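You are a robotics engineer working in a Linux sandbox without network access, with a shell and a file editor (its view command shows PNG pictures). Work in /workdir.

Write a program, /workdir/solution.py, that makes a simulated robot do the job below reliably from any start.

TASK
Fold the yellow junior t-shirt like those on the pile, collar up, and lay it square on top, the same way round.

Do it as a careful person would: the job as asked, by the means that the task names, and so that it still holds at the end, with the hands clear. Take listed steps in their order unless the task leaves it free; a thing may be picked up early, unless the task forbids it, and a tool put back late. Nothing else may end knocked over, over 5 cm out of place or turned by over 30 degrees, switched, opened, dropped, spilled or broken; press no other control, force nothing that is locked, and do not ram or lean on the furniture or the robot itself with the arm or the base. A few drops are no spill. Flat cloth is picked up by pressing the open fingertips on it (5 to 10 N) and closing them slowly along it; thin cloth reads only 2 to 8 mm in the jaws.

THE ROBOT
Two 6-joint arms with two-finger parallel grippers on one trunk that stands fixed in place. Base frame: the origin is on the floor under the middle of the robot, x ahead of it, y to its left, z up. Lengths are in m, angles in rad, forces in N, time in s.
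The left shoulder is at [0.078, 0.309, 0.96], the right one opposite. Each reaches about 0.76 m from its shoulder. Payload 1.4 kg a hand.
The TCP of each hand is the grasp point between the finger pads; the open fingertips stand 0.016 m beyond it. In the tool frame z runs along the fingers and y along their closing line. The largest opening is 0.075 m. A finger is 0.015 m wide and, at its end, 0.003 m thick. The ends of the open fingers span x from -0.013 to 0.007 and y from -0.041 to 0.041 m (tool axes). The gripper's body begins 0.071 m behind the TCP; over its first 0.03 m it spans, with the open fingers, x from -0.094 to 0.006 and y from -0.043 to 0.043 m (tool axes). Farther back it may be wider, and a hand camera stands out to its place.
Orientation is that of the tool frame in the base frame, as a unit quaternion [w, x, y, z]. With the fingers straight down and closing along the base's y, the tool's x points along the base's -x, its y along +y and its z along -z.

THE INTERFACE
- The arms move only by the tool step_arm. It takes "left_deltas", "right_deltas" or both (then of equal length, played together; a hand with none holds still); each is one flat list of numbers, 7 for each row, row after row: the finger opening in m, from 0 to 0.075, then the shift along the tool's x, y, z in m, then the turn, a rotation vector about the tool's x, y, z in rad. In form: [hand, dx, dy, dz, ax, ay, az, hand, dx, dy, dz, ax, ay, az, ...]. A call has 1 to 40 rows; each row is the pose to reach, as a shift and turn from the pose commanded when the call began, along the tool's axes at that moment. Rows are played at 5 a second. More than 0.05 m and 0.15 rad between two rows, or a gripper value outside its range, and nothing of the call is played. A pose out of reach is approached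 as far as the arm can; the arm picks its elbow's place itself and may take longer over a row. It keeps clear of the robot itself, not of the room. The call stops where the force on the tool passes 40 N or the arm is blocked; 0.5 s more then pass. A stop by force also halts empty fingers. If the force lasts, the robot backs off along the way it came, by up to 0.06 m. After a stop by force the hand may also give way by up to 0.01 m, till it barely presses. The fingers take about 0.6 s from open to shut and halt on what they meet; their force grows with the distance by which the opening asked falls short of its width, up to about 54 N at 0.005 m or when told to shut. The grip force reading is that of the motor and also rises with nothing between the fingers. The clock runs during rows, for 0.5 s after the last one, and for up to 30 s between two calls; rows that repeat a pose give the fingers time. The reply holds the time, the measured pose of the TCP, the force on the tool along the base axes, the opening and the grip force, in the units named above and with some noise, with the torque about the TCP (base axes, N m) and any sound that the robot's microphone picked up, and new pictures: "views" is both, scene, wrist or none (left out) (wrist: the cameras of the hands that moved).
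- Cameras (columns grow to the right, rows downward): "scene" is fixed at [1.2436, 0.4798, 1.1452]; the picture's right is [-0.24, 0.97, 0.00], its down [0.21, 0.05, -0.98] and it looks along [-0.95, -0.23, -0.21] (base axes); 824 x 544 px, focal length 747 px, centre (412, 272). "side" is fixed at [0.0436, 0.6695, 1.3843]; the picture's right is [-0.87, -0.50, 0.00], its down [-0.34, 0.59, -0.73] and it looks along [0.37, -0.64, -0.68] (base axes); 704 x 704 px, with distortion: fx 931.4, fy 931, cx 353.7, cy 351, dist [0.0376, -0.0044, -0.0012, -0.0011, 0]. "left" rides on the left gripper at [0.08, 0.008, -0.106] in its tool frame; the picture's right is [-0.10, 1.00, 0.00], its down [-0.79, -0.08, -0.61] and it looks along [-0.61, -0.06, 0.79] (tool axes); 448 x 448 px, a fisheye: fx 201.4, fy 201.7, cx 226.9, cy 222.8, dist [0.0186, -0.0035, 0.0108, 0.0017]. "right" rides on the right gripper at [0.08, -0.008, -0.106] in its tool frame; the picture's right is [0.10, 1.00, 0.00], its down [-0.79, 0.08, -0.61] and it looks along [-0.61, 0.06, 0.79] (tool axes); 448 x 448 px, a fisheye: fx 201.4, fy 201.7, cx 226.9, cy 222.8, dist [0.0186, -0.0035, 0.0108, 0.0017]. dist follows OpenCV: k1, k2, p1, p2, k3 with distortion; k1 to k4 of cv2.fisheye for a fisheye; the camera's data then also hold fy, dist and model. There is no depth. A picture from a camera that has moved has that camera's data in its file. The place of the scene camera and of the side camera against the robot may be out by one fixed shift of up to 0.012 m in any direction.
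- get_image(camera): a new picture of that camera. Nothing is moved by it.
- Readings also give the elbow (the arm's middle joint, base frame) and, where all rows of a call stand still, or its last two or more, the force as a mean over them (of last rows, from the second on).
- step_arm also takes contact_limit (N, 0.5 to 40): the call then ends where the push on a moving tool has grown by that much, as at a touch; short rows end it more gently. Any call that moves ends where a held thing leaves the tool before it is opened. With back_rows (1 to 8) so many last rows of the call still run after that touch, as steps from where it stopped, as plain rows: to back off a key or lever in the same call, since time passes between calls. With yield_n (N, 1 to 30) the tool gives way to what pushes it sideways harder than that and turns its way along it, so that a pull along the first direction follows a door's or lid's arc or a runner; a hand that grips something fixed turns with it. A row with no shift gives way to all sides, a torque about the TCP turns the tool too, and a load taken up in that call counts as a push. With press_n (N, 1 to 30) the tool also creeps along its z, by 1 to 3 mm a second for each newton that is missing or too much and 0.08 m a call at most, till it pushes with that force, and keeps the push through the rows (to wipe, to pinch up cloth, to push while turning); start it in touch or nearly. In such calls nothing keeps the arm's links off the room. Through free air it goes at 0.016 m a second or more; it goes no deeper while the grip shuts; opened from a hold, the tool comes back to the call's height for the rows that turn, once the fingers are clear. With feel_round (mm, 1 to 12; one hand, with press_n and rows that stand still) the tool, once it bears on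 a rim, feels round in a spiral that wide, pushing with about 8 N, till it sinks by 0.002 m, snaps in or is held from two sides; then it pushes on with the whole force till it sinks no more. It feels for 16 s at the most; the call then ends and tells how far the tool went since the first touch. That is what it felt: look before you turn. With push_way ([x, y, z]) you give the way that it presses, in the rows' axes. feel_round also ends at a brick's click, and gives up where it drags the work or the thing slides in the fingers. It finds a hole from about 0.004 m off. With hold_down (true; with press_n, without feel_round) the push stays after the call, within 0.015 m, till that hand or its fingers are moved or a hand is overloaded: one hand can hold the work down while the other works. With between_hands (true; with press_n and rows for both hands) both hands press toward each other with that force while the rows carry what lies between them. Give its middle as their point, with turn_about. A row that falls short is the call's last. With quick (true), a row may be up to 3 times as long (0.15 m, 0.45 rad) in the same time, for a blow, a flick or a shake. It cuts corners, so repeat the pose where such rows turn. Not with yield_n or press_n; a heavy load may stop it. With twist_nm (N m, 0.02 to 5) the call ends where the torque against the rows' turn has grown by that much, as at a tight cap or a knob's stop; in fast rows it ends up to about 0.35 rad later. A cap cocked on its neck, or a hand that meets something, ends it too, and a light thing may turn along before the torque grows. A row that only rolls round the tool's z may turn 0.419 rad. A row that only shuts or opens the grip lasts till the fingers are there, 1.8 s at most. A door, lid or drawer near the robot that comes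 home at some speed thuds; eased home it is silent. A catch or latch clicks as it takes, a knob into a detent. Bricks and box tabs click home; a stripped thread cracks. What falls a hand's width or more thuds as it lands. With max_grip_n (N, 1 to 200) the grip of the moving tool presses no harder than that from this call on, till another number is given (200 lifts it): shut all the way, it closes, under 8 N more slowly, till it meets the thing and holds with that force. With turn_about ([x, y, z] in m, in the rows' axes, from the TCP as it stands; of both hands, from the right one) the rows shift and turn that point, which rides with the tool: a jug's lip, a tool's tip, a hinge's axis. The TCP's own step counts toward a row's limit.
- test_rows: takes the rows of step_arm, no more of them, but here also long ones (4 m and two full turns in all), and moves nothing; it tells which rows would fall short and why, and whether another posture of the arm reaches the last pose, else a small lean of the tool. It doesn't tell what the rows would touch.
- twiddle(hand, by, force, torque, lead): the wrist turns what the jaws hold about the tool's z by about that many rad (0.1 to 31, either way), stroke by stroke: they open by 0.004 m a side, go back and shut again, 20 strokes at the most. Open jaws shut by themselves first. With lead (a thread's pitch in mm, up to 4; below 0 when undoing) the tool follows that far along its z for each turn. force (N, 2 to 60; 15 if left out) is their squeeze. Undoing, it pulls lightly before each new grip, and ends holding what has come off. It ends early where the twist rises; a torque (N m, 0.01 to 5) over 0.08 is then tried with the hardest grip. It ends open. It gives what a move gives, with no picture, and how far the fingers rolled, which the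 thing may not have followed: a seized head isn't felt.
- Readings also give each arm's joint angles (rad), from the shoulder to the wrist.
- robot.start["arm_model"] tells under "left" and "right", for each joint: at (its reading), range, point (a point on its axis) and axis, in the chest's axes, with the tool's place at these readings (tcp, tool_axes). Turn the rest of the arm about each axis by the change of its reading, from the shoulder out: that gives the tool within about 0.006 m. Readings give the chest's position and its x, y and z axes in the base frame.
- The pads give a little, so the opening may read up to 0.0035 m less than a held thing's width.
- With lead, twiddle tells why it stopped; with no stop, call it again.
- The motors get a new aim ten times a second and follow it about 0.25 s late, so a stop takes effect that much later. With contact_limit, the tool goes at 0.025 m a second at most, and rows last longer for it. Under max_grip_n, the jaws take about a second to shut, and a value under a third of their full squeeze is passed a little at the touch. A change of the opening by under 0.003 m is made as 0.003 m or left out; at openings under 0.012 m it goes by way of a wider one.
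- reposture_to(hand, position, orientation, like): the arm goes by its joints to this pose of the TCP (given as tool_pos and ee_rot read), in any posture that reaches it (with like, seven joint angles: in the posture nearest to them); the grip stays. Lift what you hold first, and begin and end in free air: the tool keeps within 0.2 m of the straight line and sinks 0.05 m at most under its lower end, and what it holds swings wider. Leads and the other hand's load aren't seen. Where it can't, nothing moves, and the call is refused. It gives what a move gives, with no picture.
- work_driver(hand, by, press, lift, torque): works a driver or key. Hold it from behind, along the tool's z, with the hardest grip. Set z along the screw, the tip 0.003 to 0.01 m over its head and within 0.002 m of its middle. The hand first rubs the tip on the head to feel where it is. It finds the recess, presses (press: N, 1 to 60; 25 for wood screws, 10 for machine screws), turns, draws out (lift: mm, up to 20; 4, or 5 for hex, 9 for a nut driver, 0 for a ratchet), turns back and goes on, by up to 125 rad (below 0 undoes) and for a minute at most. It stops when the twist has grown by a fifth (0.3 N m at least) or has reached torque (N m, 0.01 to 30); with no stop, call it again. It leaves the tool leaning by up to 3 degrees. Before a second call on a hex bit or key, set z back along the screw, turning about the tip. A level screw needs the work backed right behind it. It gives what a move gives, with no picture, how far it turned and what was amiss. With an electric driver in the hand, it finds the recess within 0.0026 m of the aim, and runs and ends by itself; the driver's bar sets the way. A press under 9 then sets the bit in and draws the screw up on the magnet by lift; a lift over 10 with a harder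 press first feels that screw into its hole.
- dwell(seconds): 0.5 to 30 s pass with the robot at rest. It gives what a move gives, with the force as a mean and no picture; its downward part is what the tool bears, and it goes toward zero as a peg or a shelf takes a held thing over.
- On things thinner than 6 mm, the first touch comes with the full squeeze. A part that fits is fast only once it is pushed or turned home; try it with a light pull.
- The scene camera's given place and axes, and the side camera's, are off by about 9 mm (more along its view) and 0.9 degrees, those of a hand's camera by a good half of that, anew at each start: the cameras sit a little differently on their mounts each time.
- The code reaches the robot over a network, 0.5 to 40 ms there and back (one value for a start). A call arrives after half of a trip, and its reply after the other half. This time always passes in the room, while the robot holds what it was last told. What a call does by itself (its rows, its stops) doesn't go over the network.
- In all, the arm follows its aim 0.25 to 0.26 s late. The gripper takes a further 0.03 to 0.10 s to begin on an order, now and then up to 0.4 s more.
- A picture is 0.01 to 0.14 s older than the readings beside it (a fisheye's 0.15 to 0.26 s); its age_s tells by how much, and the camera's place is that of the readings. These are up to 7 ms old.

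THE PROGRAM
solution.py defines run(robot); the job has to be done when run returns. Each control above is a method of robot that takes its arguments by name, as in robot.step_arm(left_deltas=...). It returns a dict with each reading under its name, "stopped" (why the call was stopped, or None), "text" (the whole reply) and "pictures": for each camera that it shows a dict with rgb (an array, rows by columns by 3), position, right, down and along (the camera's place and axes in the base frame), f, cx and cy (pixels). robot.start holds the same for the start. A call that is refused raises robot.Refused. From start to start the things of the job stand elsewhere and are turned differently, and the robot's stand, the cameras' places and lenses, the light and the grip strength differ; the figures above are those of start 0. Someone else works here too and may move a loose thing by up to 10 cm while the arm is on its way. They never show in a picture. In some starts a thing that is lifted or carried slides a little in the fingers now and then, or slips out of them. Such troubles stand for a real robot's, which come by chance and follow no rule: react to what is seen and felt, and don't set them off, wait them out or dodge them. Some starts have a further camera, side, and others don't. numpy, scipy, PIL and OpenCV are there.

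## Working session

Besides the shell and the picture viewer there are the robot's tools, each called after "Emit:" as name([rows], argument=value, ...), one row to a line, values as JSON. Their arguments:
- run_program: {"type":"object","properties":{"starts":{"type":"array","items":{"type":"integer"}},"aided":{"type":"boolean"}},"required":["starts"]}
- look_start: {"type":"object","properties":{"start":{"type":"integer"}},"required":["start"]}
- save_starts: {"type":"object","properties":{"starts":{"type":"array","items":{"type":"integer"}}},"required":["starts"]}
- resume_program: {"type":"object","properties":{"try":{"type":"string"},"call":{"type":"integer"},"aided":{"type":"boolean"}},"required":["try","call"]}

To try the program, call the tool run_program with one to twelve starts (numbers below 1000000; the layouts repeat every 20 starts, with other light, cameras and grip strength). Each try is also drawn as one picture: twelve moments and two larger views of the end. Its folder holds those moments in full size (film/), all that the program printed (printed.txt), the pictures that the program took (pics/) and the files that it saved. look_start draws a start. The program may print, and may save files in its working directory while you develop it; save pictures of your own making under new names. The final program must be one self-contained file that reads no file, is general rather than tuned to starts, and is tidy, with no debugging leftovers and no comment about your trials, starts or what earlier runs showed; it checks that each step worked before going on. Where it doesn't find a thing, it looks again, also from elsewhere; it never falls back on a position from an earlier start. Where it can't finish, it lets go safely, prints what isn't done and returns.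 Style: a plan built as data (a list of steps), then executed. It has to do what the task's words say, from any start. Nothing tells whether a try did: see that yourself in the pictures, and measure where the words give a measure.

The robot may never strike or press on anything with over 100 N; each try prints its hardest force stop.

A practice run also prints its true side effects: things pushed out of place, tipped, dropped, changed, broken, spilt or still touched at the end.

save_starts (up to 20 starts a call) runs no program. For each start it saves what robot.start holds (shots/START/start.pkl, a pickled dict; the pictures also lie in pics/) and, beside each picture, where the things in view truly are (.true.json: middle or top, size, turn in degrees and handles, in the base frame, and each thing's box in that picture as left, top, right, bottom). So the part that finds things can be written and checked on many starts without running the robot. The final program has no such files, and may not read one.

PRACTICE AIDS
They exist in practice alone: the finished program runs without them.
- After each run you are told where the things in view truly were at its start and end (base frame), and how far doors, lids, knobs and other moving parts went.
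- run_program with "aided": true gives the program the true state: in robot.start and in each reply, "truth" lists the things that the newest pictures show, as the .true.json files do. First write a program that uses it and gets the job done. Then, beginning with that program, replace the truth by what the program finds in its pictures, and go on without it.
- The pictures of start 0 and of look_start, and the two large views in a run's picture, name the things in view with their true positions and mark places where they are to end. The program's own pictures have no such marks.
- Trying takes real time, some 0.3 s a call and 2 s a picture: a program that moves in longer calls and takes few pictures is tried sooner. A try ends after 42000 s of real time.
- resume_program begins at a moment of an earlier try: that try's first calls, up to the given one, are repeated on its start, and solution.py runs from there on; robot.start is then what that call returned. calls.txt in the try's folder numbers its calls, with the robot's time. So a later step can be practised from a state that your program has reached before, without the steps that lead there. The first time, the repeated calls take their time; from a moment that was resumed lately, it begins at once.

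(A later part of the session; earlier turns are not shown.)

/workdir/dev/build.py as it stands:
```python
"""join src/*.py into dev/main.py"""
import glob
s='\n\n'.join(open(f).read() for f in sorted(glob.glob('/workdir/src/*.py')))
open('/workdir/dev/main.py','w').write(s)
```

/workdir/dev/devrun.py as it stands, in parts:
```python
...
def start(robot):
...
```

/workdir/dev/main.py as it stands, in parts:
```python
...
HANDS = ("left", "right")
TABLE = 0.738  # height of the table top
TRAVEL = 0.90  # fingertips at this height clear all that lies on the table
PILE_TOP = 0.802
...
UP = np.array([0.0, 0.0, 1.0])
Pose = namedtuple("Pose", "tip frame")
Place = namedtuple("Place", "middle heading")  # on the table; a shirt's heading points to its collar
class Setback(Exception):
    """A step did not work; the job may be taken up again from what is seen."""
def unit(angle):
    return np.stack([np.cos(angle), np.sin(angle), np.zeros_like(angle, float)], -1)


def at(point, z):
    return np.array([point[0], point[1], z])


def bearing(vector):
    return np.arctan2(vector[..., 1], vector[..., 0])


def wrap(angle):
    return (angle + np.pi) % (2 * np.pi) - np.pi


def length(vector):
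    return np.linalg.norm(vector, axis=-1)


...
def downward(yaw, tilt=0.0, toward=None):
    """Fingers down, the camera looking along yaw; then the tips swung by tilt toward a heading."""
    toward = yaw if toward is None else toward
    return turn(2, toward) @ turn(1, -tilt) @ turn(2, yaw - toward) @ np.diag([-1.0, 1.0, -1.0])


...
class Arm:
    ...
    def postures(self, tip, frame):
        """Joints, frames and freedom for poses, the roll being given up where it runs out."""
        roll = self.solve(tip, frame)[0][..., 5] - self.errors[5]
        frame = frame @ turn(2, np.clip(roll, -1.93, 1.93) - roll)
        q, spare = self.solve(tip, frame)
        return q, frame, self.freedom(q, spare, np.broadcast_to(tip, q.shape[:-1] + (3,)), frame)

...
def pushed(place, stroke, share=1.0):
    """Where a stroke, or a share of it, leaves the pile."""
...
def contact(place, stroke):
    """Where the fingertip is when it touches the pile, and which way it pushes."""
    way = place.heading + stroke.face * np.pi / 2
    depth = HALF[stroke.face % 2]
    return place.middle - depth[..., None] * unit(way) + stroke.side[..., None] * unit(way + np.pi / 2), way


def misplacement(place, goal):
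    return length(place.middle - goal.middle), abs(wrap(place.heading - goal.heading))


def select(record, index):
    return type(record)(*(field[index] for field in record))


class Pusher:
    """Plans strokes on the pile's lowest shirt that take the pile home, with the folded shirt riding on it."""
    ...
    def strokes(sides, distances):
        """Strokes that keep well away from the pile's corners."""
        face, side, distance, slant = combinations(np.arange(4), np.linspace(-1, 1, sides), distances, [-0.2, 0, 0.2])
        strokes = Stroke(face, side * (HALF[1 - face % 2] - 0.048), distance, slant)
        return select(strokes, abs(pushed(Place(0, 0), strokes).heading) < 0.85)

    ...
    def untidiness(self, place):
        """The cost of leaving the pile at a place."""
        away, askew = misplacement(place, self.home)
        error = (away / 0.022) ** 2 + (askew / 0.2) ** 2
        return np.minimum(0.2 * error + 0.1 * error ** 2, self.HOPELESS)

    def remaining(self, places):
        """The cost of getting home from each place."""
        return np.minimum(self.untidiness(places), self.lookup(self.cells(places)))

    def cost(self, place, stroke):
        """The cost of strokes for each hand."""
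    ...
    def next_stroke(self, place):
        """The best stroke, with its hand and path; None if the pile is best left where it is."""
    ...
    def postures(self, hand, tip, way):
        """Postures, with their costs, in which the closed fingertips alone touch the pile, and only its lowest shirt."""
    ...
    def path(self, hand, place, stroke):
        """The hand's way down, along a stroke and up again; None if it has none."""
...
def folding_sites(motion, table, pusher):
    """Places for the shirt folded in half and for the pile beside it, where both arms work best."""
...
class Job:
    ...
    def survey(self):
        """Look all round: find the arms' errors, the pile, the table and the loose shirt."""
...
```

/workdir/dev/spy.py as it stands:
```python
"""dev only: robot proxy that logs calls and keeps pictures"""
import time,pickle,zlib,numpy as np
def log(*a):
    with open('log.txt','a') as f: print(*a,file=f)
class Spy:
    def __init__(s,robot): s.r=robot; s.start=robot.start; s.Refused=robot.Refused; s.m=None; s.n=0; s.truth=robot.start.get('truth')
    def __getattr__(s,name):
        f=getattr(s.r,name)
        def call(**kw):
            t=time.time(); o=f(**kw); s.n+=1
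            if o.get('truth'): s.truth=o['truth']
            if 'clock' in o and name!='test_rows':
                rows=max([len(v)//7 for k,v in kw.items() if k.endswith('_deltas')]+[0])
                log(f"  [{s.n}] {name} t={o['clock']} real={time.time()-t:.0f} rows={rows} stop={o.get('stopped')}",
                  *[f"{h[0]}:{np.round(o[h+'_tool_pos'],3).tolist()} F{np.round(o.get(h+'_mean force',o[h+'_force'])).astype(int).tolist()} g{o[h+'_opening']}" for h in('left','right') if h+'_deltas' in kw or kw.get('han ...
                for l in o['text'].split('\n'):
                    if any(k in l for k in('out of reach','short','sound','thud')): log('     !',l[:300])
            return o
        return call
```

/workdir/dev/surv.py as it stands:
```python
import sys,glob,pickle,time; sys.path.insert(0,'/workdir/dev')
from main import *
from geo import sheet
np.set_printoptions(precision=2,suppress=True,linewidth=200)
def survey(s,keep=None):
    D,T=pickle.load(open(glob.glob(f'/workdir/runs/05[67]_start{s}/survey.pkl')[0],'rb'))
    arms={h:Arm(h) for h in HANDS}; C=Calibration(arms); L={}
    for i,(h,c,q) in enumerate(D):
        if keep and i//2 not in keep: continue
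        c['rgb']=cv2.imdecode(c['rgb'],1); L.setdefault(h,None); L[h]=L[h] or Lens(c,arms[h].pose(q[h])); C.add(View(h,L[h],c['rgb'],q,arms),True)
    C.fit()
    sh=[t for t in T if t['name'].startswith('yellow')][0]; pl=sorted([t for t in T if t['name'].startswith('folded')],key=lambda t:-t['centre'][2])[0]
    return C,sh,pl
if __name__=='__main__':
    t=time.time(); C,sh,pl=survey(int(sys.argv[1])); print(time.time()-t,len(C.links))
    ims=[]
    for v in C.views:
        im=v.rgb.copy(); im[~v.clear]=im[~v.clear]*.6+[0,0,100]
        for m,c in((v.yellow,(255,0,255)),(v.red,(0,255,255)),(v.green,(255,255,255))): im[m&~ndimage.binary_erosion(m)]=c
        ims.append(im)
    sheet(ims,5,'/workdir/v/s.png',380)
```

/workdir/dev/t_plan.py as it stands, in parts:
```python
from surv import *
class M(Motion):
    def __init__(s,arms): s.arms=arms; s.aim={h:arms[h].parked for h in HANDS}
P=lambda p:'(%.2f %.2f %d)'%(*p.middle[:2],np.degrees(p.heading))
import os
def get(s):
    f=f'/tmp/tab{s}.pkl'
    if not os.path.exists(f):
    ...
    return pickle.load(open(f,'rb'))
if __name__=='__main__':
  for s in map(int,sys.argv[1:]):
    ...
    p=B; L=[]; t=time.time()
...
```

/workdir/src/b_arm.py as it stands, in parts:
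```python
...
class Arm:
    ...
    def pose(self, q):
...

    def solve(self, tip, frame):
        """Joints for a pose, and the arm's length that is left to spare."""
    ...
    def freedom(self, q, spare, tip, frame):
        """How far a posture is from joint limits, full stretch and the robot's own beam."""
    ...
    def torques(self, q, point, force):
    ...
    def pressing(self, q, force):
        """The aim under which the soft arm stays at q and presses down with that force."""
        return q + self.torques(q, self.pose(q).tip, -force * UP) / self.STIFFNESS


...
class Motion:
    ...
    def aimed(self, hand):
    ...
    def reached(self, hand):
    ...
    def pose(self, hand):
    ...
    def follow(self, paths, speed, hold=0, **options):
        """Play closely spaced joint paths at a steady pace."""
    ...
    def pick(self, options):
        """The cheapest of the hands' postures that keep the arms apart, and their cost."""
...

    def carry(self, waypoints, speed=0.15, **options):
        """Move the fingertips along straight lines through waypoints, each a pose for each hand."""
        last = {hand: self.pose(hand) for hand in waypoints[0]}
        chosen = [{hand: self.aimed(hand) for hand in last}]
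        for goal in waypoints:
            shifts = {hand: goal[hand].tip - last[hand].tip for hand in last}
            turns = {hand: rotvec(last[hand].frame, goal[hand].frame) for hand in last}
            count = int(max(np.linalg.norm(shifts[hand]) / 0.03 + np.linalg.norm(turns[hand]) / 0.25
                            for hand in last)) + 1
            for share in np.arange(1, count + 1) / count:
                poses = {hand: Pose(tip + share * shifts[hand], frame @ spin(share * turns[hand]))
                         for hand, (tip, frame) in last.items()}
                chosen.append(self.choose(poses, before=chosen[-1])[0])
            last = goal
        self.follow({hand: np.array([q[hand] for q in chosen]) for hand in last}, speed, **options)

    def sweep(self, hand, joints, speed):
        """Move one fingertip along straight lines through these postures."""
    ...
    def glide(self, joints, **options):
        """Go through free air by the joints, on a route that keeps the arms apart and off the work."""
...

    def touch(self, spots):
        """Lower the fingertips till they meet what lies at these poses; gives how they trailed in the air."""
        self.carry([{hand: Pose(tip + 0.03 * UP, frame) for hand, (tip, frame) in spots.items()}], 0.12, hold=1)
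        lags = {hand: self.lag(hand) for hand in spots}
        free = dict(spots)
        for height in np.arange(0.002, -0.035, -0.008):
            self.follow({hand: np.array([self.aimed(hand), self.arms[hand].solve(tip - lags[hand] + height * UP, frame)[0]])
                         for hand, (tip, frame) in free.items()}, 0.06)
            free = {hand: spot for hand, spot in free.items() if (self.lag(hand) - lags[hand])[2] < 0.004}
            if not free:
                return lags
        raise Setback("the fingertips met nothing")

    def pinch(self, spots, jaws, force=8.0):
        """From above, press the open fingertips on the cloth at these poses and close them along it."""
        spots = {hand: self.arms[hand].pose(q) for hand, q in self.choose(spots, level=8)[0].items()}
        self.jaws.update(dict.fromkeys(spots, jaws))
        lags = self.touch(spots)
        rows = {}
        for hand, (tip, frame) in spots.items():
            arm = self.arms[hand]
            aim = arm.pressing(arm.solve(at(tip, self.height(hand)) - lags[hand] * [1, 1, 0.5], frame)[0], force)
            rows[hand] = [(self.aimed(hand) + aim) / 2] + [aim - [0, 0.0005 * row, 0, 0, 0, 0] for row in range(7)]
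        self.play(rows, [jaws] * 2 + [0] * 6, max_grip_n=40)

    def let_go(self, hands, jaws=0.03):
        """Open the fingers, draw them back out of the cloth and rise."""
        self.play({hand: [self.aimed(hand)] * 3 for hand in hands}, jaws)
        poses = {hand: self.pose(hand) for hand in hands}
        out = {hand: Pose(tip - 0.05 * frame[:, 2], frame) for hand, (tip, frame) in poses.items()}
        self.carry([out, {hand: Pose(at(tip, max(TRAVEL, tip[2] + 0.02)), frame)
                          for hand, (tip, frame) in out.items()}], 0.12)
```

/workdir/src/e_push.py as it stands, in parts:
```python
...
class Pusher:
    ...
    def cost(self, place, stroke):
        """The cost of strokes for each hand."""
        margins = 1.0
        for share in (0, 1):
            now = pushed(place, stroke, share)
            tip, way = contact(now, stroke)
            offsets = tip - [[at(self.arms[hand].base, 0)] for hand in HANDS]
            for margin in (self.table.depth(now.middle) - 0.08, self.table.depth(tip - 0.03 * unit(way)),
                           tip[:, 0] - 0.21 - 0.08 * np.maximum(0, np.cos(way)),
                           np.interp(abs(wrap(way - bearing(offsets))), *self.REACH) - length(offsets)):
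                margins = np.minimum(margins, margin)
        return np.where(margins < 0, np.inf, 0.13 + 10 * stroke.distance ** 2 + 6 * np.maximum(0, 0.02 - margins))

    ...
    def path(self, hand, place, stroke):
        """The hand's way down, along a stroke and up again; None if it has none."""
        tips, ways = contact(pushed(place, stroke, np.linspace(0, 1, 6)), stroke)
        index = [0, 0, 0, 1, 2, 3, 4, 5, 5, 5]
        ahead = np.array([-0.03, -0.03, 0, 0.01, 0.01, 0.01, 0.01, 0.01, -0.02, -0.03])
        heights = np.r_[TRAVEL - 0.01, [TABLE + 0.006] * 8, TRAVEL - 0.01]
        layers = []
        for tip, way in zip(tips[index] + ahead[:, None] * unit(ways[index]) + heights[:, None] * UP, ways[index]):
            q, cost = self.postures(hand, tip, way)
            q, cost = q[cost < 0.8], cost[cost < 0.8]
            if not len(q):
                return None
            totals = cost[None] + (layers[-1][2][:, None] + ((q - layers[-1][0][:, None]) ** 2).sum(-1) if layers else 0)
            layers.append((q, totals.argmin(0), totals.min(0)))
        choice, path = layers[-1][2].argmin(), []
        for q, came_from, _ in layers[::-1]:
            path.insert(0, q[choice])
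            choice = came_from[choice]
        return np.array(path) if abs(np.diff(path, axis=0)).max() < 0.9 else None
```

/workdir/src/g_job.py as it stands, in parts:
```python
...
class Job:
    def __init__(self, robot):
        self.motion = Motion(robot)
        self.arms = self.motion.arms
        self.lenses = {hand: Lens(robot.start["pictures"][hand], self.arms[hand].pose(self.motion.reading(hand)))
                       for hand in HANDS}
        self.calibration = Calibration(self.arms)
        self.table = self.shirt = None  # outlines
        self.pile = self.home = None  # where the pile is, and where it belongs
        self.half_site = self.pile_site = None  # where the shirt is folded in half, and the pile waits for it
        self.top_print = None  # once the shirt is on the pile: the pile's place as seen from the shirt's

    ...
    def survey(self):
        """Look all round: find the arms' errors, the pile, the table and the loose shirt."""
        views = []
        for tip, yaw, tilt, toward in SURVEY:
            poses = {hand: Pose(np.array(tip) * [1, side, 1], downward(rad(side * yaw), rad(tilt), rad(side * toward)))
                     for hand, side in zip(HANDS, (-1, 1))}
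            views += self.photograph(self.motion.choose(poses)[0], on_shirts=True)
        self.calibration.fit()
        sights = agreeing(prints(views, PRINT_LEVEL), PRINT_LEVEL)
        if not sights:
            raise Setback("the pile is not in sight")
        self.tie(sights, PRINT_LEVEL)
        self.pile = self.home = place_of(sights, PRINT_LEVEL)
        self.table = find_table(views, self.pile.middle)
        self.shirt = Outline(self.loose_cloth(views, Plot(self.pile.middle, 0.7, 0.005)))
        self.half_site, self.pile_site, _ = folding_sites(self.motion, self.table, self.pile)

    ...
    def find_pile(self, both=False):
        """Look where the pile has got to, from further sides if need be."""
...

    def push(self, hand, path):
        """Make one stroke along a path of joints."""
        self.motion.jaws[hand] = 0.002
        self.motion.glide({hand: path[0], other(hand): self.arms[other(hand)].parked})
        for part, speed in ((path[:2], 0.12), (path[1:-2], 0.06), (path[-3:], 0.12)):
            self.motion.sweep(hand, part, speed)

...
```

```bash
cd /workdir/dev; cat > /tmp/dbg.py <<'E'
import sys; sys.path.insert(0,'/workdir/dev')
from t_plan import *
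for s in (11,14,0,2):
    arms,T,pile,sh=get(s); m=M(arms); pu=Pusher(arms,T,pile); A,p,c=folding_sites(m,T,pu)
    for k in range(2 if s==2 else 10):
        r=pu.next_stroke(p)
        if r is None: break
        p=pushed(p,r[1])
    st=pu.strokes(13,np.arange(.012,.1,.012)); tot=pu.cost(p,st)+pu.remaining(pushed(p,st)); print(s,P(p),pu.untidiness(p))
    for side,i in list(zip(*np.unravel_index(np.argsort(tot,axis=None)[:150],tot.shape)))[::30]:
        k=select(st,i); h=HANDS[side]; tips,ways=contact(pushed(p,k,np.linspace(0,1,6)),k)
        o=[]
        for j,a,z in((0,-.03,.89),(0,-.03,.744),(0,0,.744),(3,.01,.744),(5,.01,.744),(5,-.03,.89)):
            t=tips[j]+a*unit(ways[j])+z*UP; d=t-arms[h].base; o.append('%.2f(r%.2f a%d)'%(pu.postures(h,t,ways[j])[1].min(),np.hypot(*d[:2]),np.degrees(wrap(ways[j]-bearing(d)))))
        print('  ',h,'f%d %.3f %.3f %.1f'%k,'%.2f'%tot[side,i],*o,pu.path(h,p,k) is not None)
E
python3 /tmp/dbg.py
```

```text
11 (0.43 -0.40 77) 8.0
   right f3 0.033 0.096 0.2 0.55 0.98(r0.26 a-3) 5.13(r0.26 a-3) 2.47(r0.29 a-3) 0.06(r0.38 a-33) 0.06(r0.44 a-49) 0.06(r0.42 a-54) False
   right f3 0.022 0.048 0.2 0.63 1.33(r0.26 a-1) 5.18(r0.26 a-1) 2.25(r0.29 a-1) 0.05(r0.33 a-14) 0.06(r0.36 a-22) 0.05(r0.32 a-25) False
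   right f3 0.000 0.072 0.2 0.64 2.44(r0.26 a3) 5.24(r0.26 a3) 2.26(r0.29 a3) 0.05(r0.34 a-7) 0.05(r0.37 a-13) 0.05(r0.33 a-14) False
   right f3 0.067 0.072 -0.2 0.66 0.05(r0.26 a-11) 3.55(r0.26 a-11) 0.48(r0.29 a-10) 0.06(r0.37 a-26) 0.06(r0.41 a-37) 0.06(r0.38 a-40) False
   right f3 0.055 0.072 -0.2 0.67 0.10(r0.26 a-8) 4.25(r0.26 a-8) 1.13(r0.29 a-7) 0.05(r0.36 a-20) 0.06(r0.40 a-28) 0.06(r0.36 a-31) False
14 (0.38 -0.35 53) 8.0
   right f2 0.031 0.072 0.0 0.49 2.34(r0.44 a-132) 0.07(r0.44 a-132) 0.04(r0.42 a-129) 0.07(r0.40 a-133) 0.04(r0.38 a-135) 3.01(r0.41 a-139) False
   right f2 -0.008 0.024 0.0 0.58 2.74(r0.41 a-136) 0.05(r0.41 a-136) 0.06(r0.39 a-133) 0.04(r0.37 a-129) 0.05(r0.36 a-128) 0.11(r0.39 a-132) False
   right f2 0.031 0.048 0.0 0.59 2.34(r0.44 a-132) 0.07(r0.44 a-132) 0.04(r0.42 a-129) 0.06(r0.40 a-131) 0.06(r0.39 a-133) 3.16(r0.42 a-137) False
   right f2 -0.016 0.036 0.2 0.61 2.99(r0.40 a-137) 0.05(r0.40 a-137) 0.06(r0.38 a-134) 0.05(r0.37 a-131) 0.04(r0.36 a-130) 0.87(r0.39 a-134) False
   right f2 0.031 0.012 0.2 0.62 2.34(r0.44 a-132) 0.07(r0.44 a-132) 0.04(r0.42 a-129) 0.04(r0.41 a-130) 0.06(r0.41 a-131) 3.08(r0.44 a-135) False
0 (0.42 0.19 96) 8.0
   left f3 0.044 0.096 0.0 0.51 5.13(r0.25 a25) 5.13(r0.25 a25) 0.06(r0.28 a22) 0.05(r0.36 a-7) 0.06(r0.41 a-23) 0.06(r0.37 a-26) False
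   left f3 0.044 0.048 -0.2 0.59 5.13(r0.25 a25) 5.13(r0.25 a25) 0.06(r0.28 a22) 0.05(r0.32 a12) 0.05(r0.34 a7) 0.05(r0.30 a8) False
   left f3 0.000 0.024 0.2 0.61 3.36(r0.27 a33) 3.36(r0.27 a33) 0.06(r0.30 a30) 0.05(r0.31 a24) 0.06(r0.32 a22) 0.11(r0.28 a25) False
   left f3 0.022 0.024 0.0 0.62 4.56(r0.26 a29) 4.56(r0.26 a29) 0.06(r0.29 a26) 0.05(r0.31 a21) 0.05(r0.32 a18) 0.12(r0.28 a20) False
   left f3 0.067 0.024 0.0 0.63 5.56(r0.24 a20) 5.56(r0.24 a20) 0.22(r0.27 a18) 0.05(r0.30 a5) 0.05(r0.31 a-1) 0.05(r0.27 a-1) False
2 (0.44 -0.36 16) 8.0
   right f1 0.067 0.048 0.2 0.20 2.53(r0.41 a135) 0.04(r0.41 a135) 0.07(r0.39 a132) 0.05(r0.32 a105) 0.07(r0.29 a85) 0.06(r0.29 a92) False
   right f1 0.022 0.048 0.2 0.56 2.49(r0.44 a131) 0.06(r0.44 a131) 0.04(r0.42 a128) 0.04(r0.38 a114) 0.05(r0.36 a105) 0.04(r0.37 a111) False
   right f1 0.000 0.012 0.2 0.58 2.75(r0.46 a129) 0.54(r0.46 a129) 0.05(r0.44 a126) 0.06(r0.43 a124) 0.05(r0.42 a122) 2.44(r0.44 a127) False
   right f1 0.044 0.084 0.2 0.60 2.63(r0.42 a133) 0.07(r0.42 a133) 0.04(r0.40 a130) 0.07(r0.32 a94) 0.03(r0.30 a66) 0.04(r0.28 a73) False
   right f0 0.000 0.012 0.2 0.62 2.25(r0.27 a39) 2.25(r0.27 a39) 0.06(r0.29 a35) 0.06(r0.30 a31) 0.06(r0.30 a29) 0.17(r0.27 a33) False
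```

```bash
cd /workdir; python3 - <<'E'
p='/workdir/src/e_push.py'; s=open(p).read()
s=s.replace("tip[:, 0] - 0.21 - 0.08 * np.maximum(0, np.cos(way))","tip[:, 0] - 0.24 - 0.1 * np.maximum(0, np.cos(way))")
i=s.index('        """The hand\'s way down, along'); j=s.index('            q, cost = self.postures(hand, tip, way)')
s=s[:i]+'''        """The arm's postures from before a stroke till after it; None if it has none."""
        tips, ways = contact(pushed(place, stroke, np.array([0, 0, 0.25, 0.5, 0.75, 1, 1])), stroke)
        ahead = np.array([-0.025, 0, 0.006, 0.006, 0.006, 0.006, -0.022])
        layers = []
        for tip, way in zip(tips + ahead[:, None] * unit(ways) + (TABLE + 0.006) * UP, ways):
'''+s[j:]
open(p,'w').write(s)
p='/workdir/src/g_job.py'; s=open(p).read()
i=s.index('    def push(self')
s=s[:i]+'''    def drag_pile(self, goal, force=18.0):
        """Press on the middle of the pile and slide it, all three shirts as one, toward the goal."""
        motion, (middle, heading) = self.motion, self.pile
        shift, swing = goal.middle - middle, np.clip(wrap(goal.heading - heading), -1.2, 1.2)
        shares = np.linspace(0, 1, 9)
        tips = at(middle, PILE_TOP) + np.minimum(1, 1.6 * shares)[:, None] * shift
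        swings = np.maximum(0, 1.6 * shares - 0.6) * swing
        ways = []
        for hand in HANDS:
            for yaw in rad(np.arange(-120, 121, 15)):
                q, costs = zip(*(motion.upright(hand, tip, yaw + part) for tip, part in zip(tips, swings)))
                steps = np.argmax(np.r_[costs, np.inf] > 2.5)
                ways.append((sum(costs[:steps]) + 3 * (len(tips) - steps), len(ways), hand, np.array(q[:steps])))
        _, _, hand, path = min(ways)
        if len(path) < 2:
            raise Setback("the pile is out of reach")
        arm = self.arms[hand]
        motion.jaws[hand] = 0.075
        motion.hover({hand: arm.pose(path[0])}, park=True)
        motion.touch({hand: arm.pose(path[0])})
        steps = np.diff(arm.pose(path).tip, axis=0, prepend=tips[:1])
        friction = 0.45 * force * steps / np.maximum(length(steps), 0.01)[:, None]
        motion.follow({hand: np.vstack([motion.aimed(hand), arm.pressing(path, friction - force * UP)])}, 0.05, hold=1)
        motion.relax(hand)
        motion.rise([hand])
        self.pile = Place(at(tips[len(path) - 1], 0), heading + swings[len(path) - 1])
        self.find_pile()

    def push_pile(self):
        """Make the best stroke toward the pile's home; tells whether there was one to make."""
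        best = self.pusher.next_stroke(self.pile)
        if best:
            hand, stroke, path = best
            self.motion.jaws[hand] = 0.002
            self.motion.hover({hand: self.arms[hand].pose(path[0])}, park=True)
            self.motion.carry([{hand: self.arms[hand].pose(path[0])}], 0.1)
            self.motion.sweep(hand, np.vstack([self.motion.aimed(hand), path]), 0.06)
            self.motion.rise([hand])
            self.pile = pushed(self.pile, stroke)
            self.find_pile()
        return bool(best)
'''
s=s.replace('''        self.half_site, self.pile_site, _ = folding_sites(self.motion, self.table, self.pile)''','''        self.pusher = Pusher(self.arms, self.table, self.home)
        self.half_site, self.pile_site, _ = folding_sites(self.motion, self.table, self.pusher)''')
s=s.replace("        self.top_print = None","        self.pusher = None\n        self.top_print = None")
open(p,'w').write(s)

p='/workdir/src/b_arm.py'; s=open(p).read()
s=s.replace('''        """The aim under which the soft arm stays at q and presses down with that force."""
        return q + self.torques(q, self.pose(q).tip, -force * UP) / self.STIFFNESS''','''        """The aim under which the soft arm stays at q and pushes with that force."""
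        return q + self.torques(q, self.pose(q).tip, force[..., None, :]) / self.STIFFNESS''')
s=s.replace("- lags[hand] * [1, 1, 0.5], frame)[0], force)","- lags[hand] * [1, 1, 0.5], frame)[0], -force * UP)")
s=s.replace('''    def carry(self, waypoints''','''    def upright(self, hand, tip, yaw):
        """The most upright posture that has both fingertips on one level, and its cost."""
        arm, tilts = self.arms[hand], rad(np.arange(-44, 61, 4))
        frames = downward(yaw + 0 * tilts, tilts)
        q, spare = arm.solve(tip, frames)
        costs = tilts ** 2 + 0.05 * q[:, 5] ** 2 + 40 * np.maximum(0, 0.2 - arm.freedom(q, spare, arm.pose(q).tip, frames))
        return q[costs.argmin()], costs.min()

    def carry(self, waypoints''')
s=s.replace('''    def touch(self, spots)''','''    def hover(self, spots, park=False):
        """Go to above these poses; the other hand may be sent out of the way."""
        options = {hand: (arm.parked[None], np.zeros(1)) for hand, arm in self.arms.items() if park}
        for hand, (tip, frame) in spots.items():
            options[hand] = self.options(hand, Pose(at(tip, max(TRAVEL - 0.01, tip[2] + 0.05)), frame), 0)
        self.glide(self.pick(options)[0])

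    def rise(self, hands):
        self.shift({hand: max(0.02, TRAVEL - self.pose(hand).tip[2]) * UP for hand in hands}, 0.12)

    def relax(self, hand):
        """Stop pushing, without moving the fingertips."""
        self.follow({hand: np.array([self.aimed(hand), self.reached(hand)])}, 0.1)

    def touch(self, spots)''')
i=s.index("        poses = {hand: self.pose(hand) for hand in hands}\n        out =")
s=s[:i]+'''        self.shift({hand: -0.05 * self.pose(hand).frame[:, 2] for hand in hands}, 0.1)
        self.rise(hands)
'''
open(p,'w').write(s)
E
python3 dev/build.py; cd dev; export OMP_NUM_THREADS=1 OPENBLAS_NUM_THREADS=1; (python3 t_plan.py 0 1 2 3 4 5 6 7 8 9 > /tmp/a.txt 2>&1 &  python3 t_plan.py 10 11 12 13 14 15 16 17 18 19 > /tmp/b.txt 2>&1; wait); cat /tmp/a.txt /tmp/b.txt
```

```text
0 pile (0.54 0.17 55) A (0.54 -0.02 45) B (0.40 0.36 80) cost 4.61 back 0.96 3+1s l2:0.10 l2:0.08 l3:0.10 left 0.011 6 0s
1 pile (0.47 -0.47 7) A (0.44 -0.02 35) B (0.40 -0.36 80) cost 0.97 back 0.81 3+1s r2:0.04 r3:0.10 r3:0.01 left 0.005 0 0s
2 pile (0.44 -0.32 -24) A (0.44 -0.02 45) B (0.40 -0.32 59) cost 1.10 back 0.74 3+1s l3:0.06 r1:0.05 left 0.008 4 0s
3 pile (0.51 -0.53 -12) A (0.47 -0.02 35) B (0.43 -0.36 80) cost 1.15 back 0.85 2+1s r2:0.05 r3:0.10 r3:0.06 left 0.010 1 0s
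4 pile (0.69 -0.09 50) A (0.44 0.18 35) B (0.58 -0.12 59) cost 2.55 back 0.65 2+1s l3:0.08 r0:0.06 left 0.004 0 0s
5 pile (0.47 -0.35 12) A (0.44 -0.02 35) B (0.40 -0.36 80) cost 0.87 back 0.70 3+1s r0:0.06 r3:0.06 left 0.005 1 0s
6 pile (0.69 0.01 31) A (0.44 0.18 35) B (0.58 -0.12 59) cost 2.75 back 0.83 2+1s r3:0.05 r0:0.10 r0:0.06 left 0.004 1 0s
7 pile (0.56 -0.33 -13) A (0.47 0.02 35) B (0.43 -0.32 70) cost 1.07 back 0.74 2+1s r3:0.07 r0:0.07 left 0.006 3 0s
8 pile (0.55 -0.47 -25) A (0.47 -0.02 35) B (0.43 -0.36 80) cost 1.17 back 0.88 2+1s r3:0.06 r3:0.08 r0:0.06 left 0.004 2 0s
9 pile (0.39 -0.27 13) A (0.44 0.02 45) B (0.40 -0.28 59) cost 1.09 back 0.71 3+1s r3:0.04 r1:0.05 left 0.012 3 0s
10 pile (0.43 -0.31 -2) A (0.44 -0.02 45) B (0.40 -0.32 59) cost 0.96 back 0.62 4+1s l3:0.06 r1:0.05 left 0.002 0 0s
11 pile (0.54 -0.44 31) A (0.44 -0.02 55) B (0.46 -0.32 80) cost 0.87 back 0.67 3+1s r2:0.05 r3:0.10 r3:0.02 left 0.003 0 0s
12 pile (0.48 -0.48 4) A (0.44 -0.02 55) B (0.43 -0.32 70) cost 1.00 back 0.77 3+1s r2:0.06 r3:0.06 r3:0.06 left 0.006 0 0s
13 pile (0.50 -0.15 -14) A (0.47 0.02 35) B (0.43 -0.32 70) cost 1.05 back 0.74 3+1s r0:0.10 r1:0.10 l0:0.01 left 0.007 0 0s
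14 pile (0.29 -0.42 13) A (0.44 -0.02 45) B (0.40 -0.32 70) cost 0.91 back 0.64 3+1s r2:0.06 r2:0.10 left 0.003 2 0s
15 pile (0.39 -0.39 32) A (0.44 -0.02 45) B (0.40 -0.32 70) cost 0.95 back 0.67 3+1s r2:0.06 r3:0.01 left 0.007 1 0s
16 pile (0.48 -0.34 -4) A (0.44 -0.02 35) B (0.40 -0.36 80) cost 0.88 back 0.73 3+1s r0:0.10 r3:0.08 left 0.012 6 0s
17 pile (0.47 -0.22 14) A (0.44 0.02 55) B (0.43 -0.28 59) cost 0.87 back 0.60 4+1s r0:0.07 left 0.010 2 0s
18 pile (0.64 -0.13 71) A (0.44 0.18 35) B (0.58 -0.16 70) cost 1.52 back 0.49 2+1s r3:0.04 r0:0.05 left 0.005 1 0s
19 pile (0.45 -0.47 -28) A (0.44 -0.02 35) B (0.40 -0.36 80) cost 1.04 back 0.90 3+1s r2:0.05 r3:0.06 r3:0.05 r1:0.04 left 0.002 1 0s
```

```bash
cd /workdir; cat >> dev/devrun.py <<'E'
def L(job): return [(*t['centre'][:2],(t['yaw']+270)%360-180) for t in sorted([t for t in job.motion.robot.truth if t['name'].startswith('folded')],key=lambda t:-t['centre'][2])]
def layers(job): return ' '.join('(%.3f %.3f %.0f)'%l for l in L(job))
E
cat > solution.py <<'E'
import sys; sys.path.insert(0,'/workdir/dev')
from devrun import *
def run(robot):
    job,_=start(robot); m=job.motion; job.survey()
    log('layers',layers(job),'B',P(job.pile_site))
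    fp=job.find_pile
    def find(**k):
        e=job.pile; fp(**k); log('  expected',P(e),'seen',P(job.pile),'true',layers(job))
    job.find_pile=find
    ns=job.pusher.next_stroke
    def nx(p):
        r=ns(p)
        if r: log('  stroke',r[0],'f%d %.3f %.3f %.1f'%r[1])
        return r
    job.pusher.next_stroke=nx
    for k in range(4):
        d,a=misplacement(job.pile,job.pile_site)
        if d<.02 and a<.14: break
        job.drag_pile(job.pile_site)
    log('BACK')
    for k in range(9):
        if not job.push_pile(): break
    log('end',misplacement(job.pile,job.home))
E
```

```text
(no output)
```

Emit:
run_program(starts=[2,7,13,6], aided=true)

```text
start 2: the program ran to its end; ended at 98 s after 43 calls; force stops 0; side effects: none; picture: runs/064_start2/film.png
truly, at the start (base frame, m): yellow junior t-shirt middle [0.389, 0.029, 0.77], its own corners (two of the hem, then the upper outer ends) [[0.353, 0.024, 0.742], [0.397, 0.006, 0.742], [0.436, -0.049, 0.741], [0.376, 0.124, 0.741]], the middle of its top edge [0.451, 0.051, 0.741], 20% lying open; folded yellow t-shirt middle [0.436, -0.319, 0.792], turned -114.0 degrees; folded yellow t-shirt middle [0.433, -0.317, 0.771], turned -113.0 degrees; folded yellow t-shirt middle [0.436, -0.323, 0.75], turned -115.0 degrees
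truly, at the end (base frame, m): yellow junior t-shirt middle [0.389, 0.029, 0.77], its own corners (two of the hem, then the upper outer ends) [[0.353, 0.024, 0.742], [0.397, 0.006, 0.742], [0.436, -0.049, 0.741], [0.376, 0.124, 0.741]], the middle of its top edge [0.451, 0.051, 0.741], 20% lying open; folded yellow t-shirt middle [0.434, -0.321, 0.792], turned -113.0 degrees; folded yellow t-shirt middle [0.433, -0.317, 0.771], turned -112.0 degrees; folded yellow t-shirt middle [0.436, -0.323, 0.75], turned -115.0 degrees

start 7: the program ran to its end; ended at 106 s after 43 calls; force stops 0; side effects: none; picture: runs/064_start7/film.png
truly, at the start (base frame, m): yellow junior t-shirt middle [0.558, 0.028, 0.77], its own corners (two of the hem, then the upper outer ends) [[0.527, 0.009, 0.742], [0.574, 0.01, 0.742], [0.632, -0.026, 0.741], [0.509, 0.11, 0.741]], the middle of its top edge [0.606, 0.072, 0.741], 20% lying open; folded yellow t-shirt middle [0.557, -0.33, 0.792], turned -103.0 degrees
truly, at the end (base frame, m): yellow junior t-shirt middle [0.558, 0.028, 0.77], its own corners (two of the hem, then the upper outer ends) [[0.527, 0.009, 0.742], [0.574, 0.01, 0.742], [0.632, -0.026, 0.741], [0.509, 0.11, 0.741]], the middle of its top edge [0.606, 0.072, 0.741], 20% lying open; folded yellow t-shirt middle [0.568, -0.333, 0.792], turned -97.0 degrees; folded yellow t-shirt middle [0.567, -0.338, 0.771], turned -97.0 degrees; folded yellow t-shirt middle [0.568, -0.337, 0.75], turned -94.0 degrees

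start 13: the program ran to its end; ended at 137 s after 48 calls; force stops 0; side effects: none; picture: runs/064_start13/film.png
truly, at the start (base frame, m): yellow junior t-shirt middle [0.534, 0.145, 0.77], its own corners (two of the hem, then the upper outer ends) [[0.498, 0.152, 0.742], [0.533, 0.12, 0.742], [0.55, 0.055, 0.741], [0.555, 0.238, 0.741]], the middle of its top edge [0.599, 0.142, 0.741], 20% lying open; folded yellow t-shirt middle [0.504, -0.154, 0.792], turned -104.0 degrees; folded yellow t-shirt middle [0.502, -0.159, 0.771], turned -103.0 degrees; folded yellow t-shirt middle [0.507, -0.164, 0.75], turned -105.0 degrees
truly, at the end (base frame, m): yellow junior t-shirt middle [0.534, 0.145, 0.77], its own corners (two of the hem, then the upper outer ends) [[0.498, 0.152, 0.742], [0.533, 0.12, 0.742], [0.55, 0.055, 0.741], [0.555, 0.238, 0.741]], the middle of its top edge [0.599, 0.142, 0.741], 20% lying open; folded yellow t-shirt middle [0.494, -0.156, 0.792], turned -102.0 degrees; folded yellow t-shirt middle [0.491, -0.161, 0.771], turned -101.0 degrees; folded yellow t-shirt middle [0.49, -0.166, 0.75], turned -101.0 degrees

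start 6: the program ran to its end; ended at 145 s after 49 calls; force stops 0; side effects: none; picture: runs/064_start6/film.png
truly, at the start (base frame, m): yellow junior t-shirt middle [0.441, 0.092, 0.77], its own corners (two of the hem, then the upper outer ends) [[0.41, 0.074, 0.742], [0.457, 0.073, 0.742], [0.513, 0.035, 0.741], [0.395, 0.176, 0.741]], the middle of its top edge [0.491, 0.134, 0.741], 21% lying open
truly, at the end (base frame, m): yellow junior t-shirt middle [0.441, 0.092, 0.77], its own corners (two of the hem, then the upper outer ends) [[0.41, 0.074, 0.742], [0.457, 0.073, 0.742], [0.513, 0.035, 0.741], [0.395, 0.176, 0.741]], the middle of its top edge [0.491, 0.134, 0.741], 21% lying open; folded yellow t-shirt middle [0.691, -0.005, 0.792], turned -54.0 degrees; folded yellow t-shirt middle [0.695, -0.011, 0.771], turned -53.0 degrees; folded yellow t-shirt middle [0.696, -0.019, 0.75], turned -57.0 degrees
```

```bash
cd /workdir; for s in 2 7 13 6; do echo == $s; grep -v 'step_arm' runs/064_start$s/log.txt | cut -c1-220; done
```

```text
== 2
layers (0.436 -0.319 -24) (0.433 -0.317 -23) (0.436 -0.323 -25) B (0.400 -0.320 60)
  expected (0.400 -0.320 44) seen (0.430 -0.321 -25) true (0.436 -0.320 -24) (0.433 -0.317 -23) (0.436 -0.323 -25)
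  expected (0.400 -0.320 44) seen (0.429 -0.321 -24) true (0.435 -0.320 -23) (0.433 -0.317 -22) (0.436 -0.323 -25)
  expected (0.400 -0.320 44) seen (0.429 -0.322 -25) true (0.435 -0.321 -23) (0.433 -0.317 -22) (0.436 -0.323 -25)
  expected (0.400 -0.320 44) seen (0.428 -0.322 -24) true (0.434 -0.321 -23) (0.433 -0.317 -22) (0.436 -0.323 -25)
BACK
end (np.float64(0.0037094372793616275), np.float64(0.0032626367448980176))
== 7
layers (0.557 -0.330 -13) (0.555 -0.336 -12) (0.559 -0.341 -15) B (0.430 -0.280 60)
  expected (0.430 -0.280 55) seen (0.424 -0.281 38) true (0.425 -0.284 39) (0.422 -0.289 40) (0.431 -0.289 37)
  expected (0.430 -0.280 60) seen (0.420 -0.284 51) true (0.421 -0.287 51) (0.417 -0.291 52) (0.426 -0.290 50)
  expected (0.430 -0.280 60) seen (0.419 -0.283 56) true (0.420 -0.286 56) (0.416 -0.290 57) (0.425 -0.288 54)
BACK
  stroke right f3 0.033 0.096 0.2
  expected (0.488 -0.350 13) seen (0.477 -0.342 8) true (0.474 -0.343 9) (0.475 -0.339 10) (0.479 -0.338 11)
  stroke right f0 0.008 0.084 0.2
  expected (0.561 -0.330 -14) seen (0.571 -0.331 -8) true (0.568 -0.333 -7) (0.567 -0.338 -7) (0.568 -0.337 -4)
end (np.float64(0.011434730455920836), np.float64(0.1084858454356783))
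== 13
layers (0.504 -0.154 -14) (0.502 -0.159 -13) (0.507 -0.164 -15) B (0.430 -0.320 70)
  expected (0.430 -0.320 56) seen (0.422 -0.322 34) true (0.422 -0.327 34) (0.419 -0.331 35) (0.427 -0.332 32)
  expected (0.430 -0.320 70) seen (0.413 -0.322 55) true (0.413 -0.325 55) (0.408 -0.328 56) (0.416 -0.327 53)
  expected (0.430 -0.320 70) seen (0.413 -0.323 64) true (0.414 -0.326 64) (0.408 -0.329 65) (0.416 -0.326 62)
BACK
  stroke right f0 0.031 0.096 0.2
  expected (0.471 -0.247 19) seen (0.486 -0.251 24) true (0.485 -0.253 25) (0.483 -0.257 25) (0.485 -0.265 25)
  stroke right f1 0.067 0.096 -0.2
  expected (0.498 -0.156 -15) seen (0.488 -0.170 -23) true (0.485 -0.168 -22) (0.482 -0.165 -22) (0.479 -0.170 -21)
  stroke right f1 -0.033 0.024 -0.2
  expected (0.500 -0.149 -12) seen (0.497 -0.158 -12) true (0.494 -0.156 -12) (0.491 -0.161 -11) (0.490 -0.166 -11)
end (np.float64(0.011331471646610821), np.float64(0.006760666810049276))
== 6
layers  B (0.580 -0.120 60)
  expected (0.580 -0.120 60) seen (0.629 -0.033 38) true (0.627 -0.036 39) (0.629 -0.039 40) (0.638 -0.041 38)
  expected (0.580 -0.120 60) seen (0.608 -0.112 47) true (0.607 -0.115 47) (0.606 -0.113 48) (0.615 -0.114 45)
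  expected (0.580 -0.120 60) seen (0.608 -0.111 47) true (0.607 -0.115 47) (0.606 -0.112 48) (0.615 -0.114 45)
  expected (0.580 -0.120 60) seen (0.606 -0.109 49) true (0.605 -0.113 50) (0.604 -0.110 51) (0.614 -0.111 48)
BACK
  stroke right f0 -0.031 0.048 0.2
  expected (0.629 -0.066 53) seen (0.626 -0.068 56) true (0.626 -0.072 57) (0.623 -0.068 58) (0.628 -0.074 54)
  stroke right f0 0.008 0.096 0.2
  expected (0.682 0.011 31) seen (0.687 -0.003 36) true (0.691 -0.005 36) (0.695 -0.011 37) (0.696 -0.019 33)
end (np.float64(0.015750599507211423), np.float64(0.06605790449118576))
```

```bash
cd /workdir; sed -n 9,20p runs/064_start2/log.txt | cut -c1-200; sed -n 9,20p runs/064_start7/log.txt | cut -c1-200; sed -n 9,45p runs/064_start6/log.txt | cut -c1-200
```

```text
  [8] step_arm t=34.9 real=6 rows=5 stop=None l:[0.358, 0.423, 0.977] F[-2, -1, -1] g0.0152 r:[0.435, -0.323, 0.913] F[2, -2, 2] g0.0752
  [9] step_arm t=36.2 real=1 rows=4 stop=None r:[0.438, -0.323, 0.855] F[0, 0, 1] g0.0752
  [10] step_arm t=37.4 real=1 rows=3 stop=None r:[0.437, -0.32, 0.822] F[1, 0, 2] g0.0752
  [11] step_arm t=38.1 real=1 rows=1 stop=None r:[0.438, -0.32, 0.818] F[-2, 0, 4] g0.0752
  [12] step_arm t=38.8 real=2 rows=1 stop=None r:[0.438, -0.32, 0.813] F[3, -2, 5] g0.0752
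  [13] step_arm t=43.1 real=11 rows=19 stop=None r:[0.395, -0.32, 0.809] F[1, 1, 14] g0.0748
  [14] step_arm t=44.1 real=3 rows=2 stop=None r:[0.395, -0.321, 0.813] F[-3, 0, 2] g0.0748
  [15] step_arm t=45.6 real=3 rows=5 stop=None r:[0.39, -0.321, 0.908] F[0, 0, -2] g0.0752
  [16] step_arm t=49.4 real=4 rows=16 stop=None l:[0.358, 0.423, 0.978] F[1, 0, 0] g0.0152 r:[0.449, -0.39, 0.938] F[-5, 2, -2] g0.0152
  expected (0.400 -0.320 44) seen (0.430 -0.321 -25) true (0.436 -0.320 -24) (0.433 -0.317 -23) (0.436 -0.323 -25)
  [17] step_arm t=51.0 real=1 rows=5 stop=None l:[0.358, 0.423, 0.978] F[2, 0, 0] g0.0152 r:[0.434, -0.323, 0.903] F[6, -1, 0] g0.0752
  [18] step_arm t=52.4 real=1 rows=4 stop=None r:[0.437, -0.323, 0.856] F[0, 0, 1] g0.0752
  [8] step_arm t=33.6 real=5 rows=5 stop=None l:[0.358, 0.42, 0.97] F[3, 1, 1] g0.0146 r:[0.548, -0.335, 0.907] F[-5, 0, 0] g0.0748
  [9] step_arm t=35.0 real=1 rows=4 stop=None r:[0.554, -0.334, 0.853] F[-6, 0, 0] g0.0748
  [10] step_arm t=36.1 real=1 rows=3 stop=None r:[0.556, -0.332, 0.819] F[0, 0, 1] g0.0748
  [11] step_arm t=36.8 real=1 rows=1 stop=None r:[0.558, -0.332, 0.817] F[0, -1, 3] g0.0748
  [12] step_arm t=44.0 real=20 rows=33 stop=None r:[0.422, -0.288, 0.808] F[0, 0, 15] g0.0746
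  [13] step_arm t=45.2 real=4 rows=3 stop=None r:[0.422, -0.29, 0.812] F[2, 1, 3] g0.0746
  [14] step_arm t=46.8 real=3 rows=5 stop=None r:[0.419, -0.289, 0.906] F[3, 1, -1] g0.0748
  [15] step_arm t=48.3 real=2 rows=5 stop=None l:[0.357, 0.42, 0.97] F[2, 0, 0] g0.0146 r:[0.446, -0.235, 0.933] F[-7, -2, -2] g0.0155
  expected (0.430 -0.280 55) seen (0.424 -0.281 38) true (0.425 -0.284 39) (0.422 -0.289 40) (0.431 -0.289 37)
  [16] step_arm t=50.0 real=1 rows=5 stop=None l:[0.357, 0.42, 0.97] F[1, 0, 1] g0.0146 r:[0.422, -0.281, 0.9] F[4, 1, 1] g0.075
  [17] step_arm t=51.3 real=1 rows=4 stop=None r:[0.424, -0.281, 0.852] F[-1, 0, 2] g0.075
  [18] step_arm t=52.5 real=1 rows=3 stop=None r:[0.423, -0.281, 0.819] F[0, 0, 2] g0.075
  [8] step_arm t=35.0 real=6 rows=13 stop=None l:[0.358, 0.42, 0.971] F[5, 2, 1] g0.0151 r:[0.673, 0.002, 0.899] F[-9, -4, 1] g0.075
  [9] step_arm t=36.3 real=1 rows=4 stop=None r:[0.678, 0.005, 0.851] F[-1, 1, 1] g0.075
  [10] step_arm t=37.6 real=1 rows=4 stop=None r:[0.677, 0.005, 0.814] F[-1, -1, 3] g0.075
  [11] step_arm t=38.4 real=2 rows=1 stop=None r:[0.68, 0.006, 0.812] F[-6, -2, 4] g0.075
  [12] step_arm t=46.9 real=22 rows=40 stop=None r:[0.605, -0.126, 0.804] F[7, 6, 17] g0.075
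  [13] step_arm t=49.1 real=5 rows=8 stop=None r:[0.614, -0.114, 0.811] F[1, 1, 12] g0.0745
  [14] step_arm t=51.0 real=4 rows=7 stop=None r:[0.618, -0.111, 0.818] F[-8, -3, 0] g0.075
  [15] step_arm t=52.5 real=3 rows=5 stop=None r:[0.61, -0.113, 0.896] F[-1, 0, -2] g0.075
  [16] step_arm t=56.9 real=4 rows=19 stop=None l:[0.357, 0.42, 0.971] F[2, 0, 1] g0.0151 r:[0.613, -0.173, 0.942] F[7, 1, 0] g0.0146
  expected (0.580 -0.120 60) seen (0.629 -0.033 38) true (0.627 -0.036 39) (0.629 -0.039 40) (0.638 -0.041 38)
  [17] step_arm t=60.0 real=2 rows=12 stop=None l:[0.357, 0.42, 0.971] F[2, 0, 0] g0.0151 r:[0.615, -0.04, 0.903] F[-11, -6, -1] g0.075
  [18] step_arm t=61.3 real=1 rows=4 stop=None r:[0.619, -0.037, 0.854] F[5, 3, 2] g0.075
  [19] step_arm t=62.7 real=1 rows=4 stop=None r:[0.619, -0.037, 0.817] F[1, 0, 2] g0.075
  [20] step_arm t=63.4 real=2 rows=1 stop=None r:[0.62, -0.036, 0.814] F[-6, -2, 3] g0.075
  [21] step_arm t=71.3 real=21 rows=37 stop=None r:[0.603, -0.115, 0.806] F[7, 2, 13] g0.0748
  [22] step_arm t=73.3 real=5 rows=7 stop=None r:[0.609, -0.114, 0.815] F[3, 0, 2] g0.075
  [23] step_arm t=74.8 real=3 rows=5 stop=None r:[0.604, -0.116, 0.906] F[10, 1, 1] g0.075
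  [24] step_arm t=78.6 real=4 rows=16 stop=None l:[0.357, 0.42, 0.972] F[2, 0, 0] g0.0151 r:[0.614, -0.173, 0.943] F[2, 0, -1] g0.0146
  expected (0.580 -0.120 60) seen (0.608 -0.112 47) true (0.607 -0.115 47) (0.606 -0.113 48) (0.615 -0.114 45)
  [25] step_arm t=81.6 real=2 rows=12 stop=None l:[0.357, 0.42, 0.972] F[2, 1, 1] g0.0151 r:[0.596, -0.118, 0.906] F[-2, -1, 0] g0.075
  [26] step_arm t=83.0 real=1 rows=4 stop=None r:[0.598, -0.116, 0.853] F[-1, 0, 1] g0.075
  [27] step_arm t=84.3 real=1 rows=4 stop=None r:[0.602, -0.115, 0.819] F[3, 1, 2] g0.075
  [28] step_arm t=85.0 real=2 rows=1 stop=None r:[0.602, -0.114, 0.816] F[5, 2, 1] g0.075
  [29] step_arm t=90.0 real=13 rows=22 stop=None r:[0.603, -0.114, 0.808] F[3, 2, 13] g0.0748
  [30] step_arm t=91.9 real=5 rows=7 stop=None r:[0.607, -0.112, 0.814] F[3, 1, 4] g0.075
  [31] step_arm t=93.5 real=3 rows=5 stop=None r:[0.6, -0.116, 0.896] F[-1, 0, -2] g0.075
  [32] step_arm t=97.0 real=3 rows=15 stop=None l:[0.356, 0.42, 0.972] F[2, 1, 0] g0.0151 r:[0.612, -0.175, 0.942] F[6, 1, 1] g0.0148
  expected (0.580 -0.120 60) seen (0.608 -0.111 47) true (0.607 -0.115 47) (0.606 -0.112 48) (0.615 -0.114 45)
  [33] step_arm t=100.1 real=2 rows=12 stop=None l:[0.356, 0.42, 0.972] F[1, 0, 1] g0.0151 r:[0.597, -0.116, 0.908] F[0, 0, 0] g0.075
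  [34] step_arm t=101.7 real=1 rows=4 stop=None r:[0.598, -0.117, 0.849] F[-8, -3, 0] g0.075
  [35] step_arm t=102.9 real=1 rows=3 stop=None r:[0.602, -0.114, 0.823] F[-1, -1, 1] g0.075
  [36] step_arm t=108.0 real=14 rows=23 stop=None r:[0.597, -0.115, 0.808] F[4, 1, 16] g0.075
  [37] step_arm t=109.7 real=5 rows=6 stop=None r:[0.602, -0.113, 0.815] F[-2, 0, 2] g0.075
  [38] step_arm t=111.3 real=3 rows=5 stop=None r:[0.595, -0.115, 0.9] F[-6, -2, -3] g0.075
  [39] step_arm t=114.8 real=4 rows=15 stop=None l:[0.356, 0.42, 0.972] F[2, 0, 0] g0.0151 r:[0.611, -0.175, 0.942] F[7, 1, 1] g0.0151
  expected (0.580 -0.120 60) seen (0.606 -0.109 49) true (0.605 -0.113 50) (0.604 -0.110 51) (0.614 -0.111 48)
BACK
```

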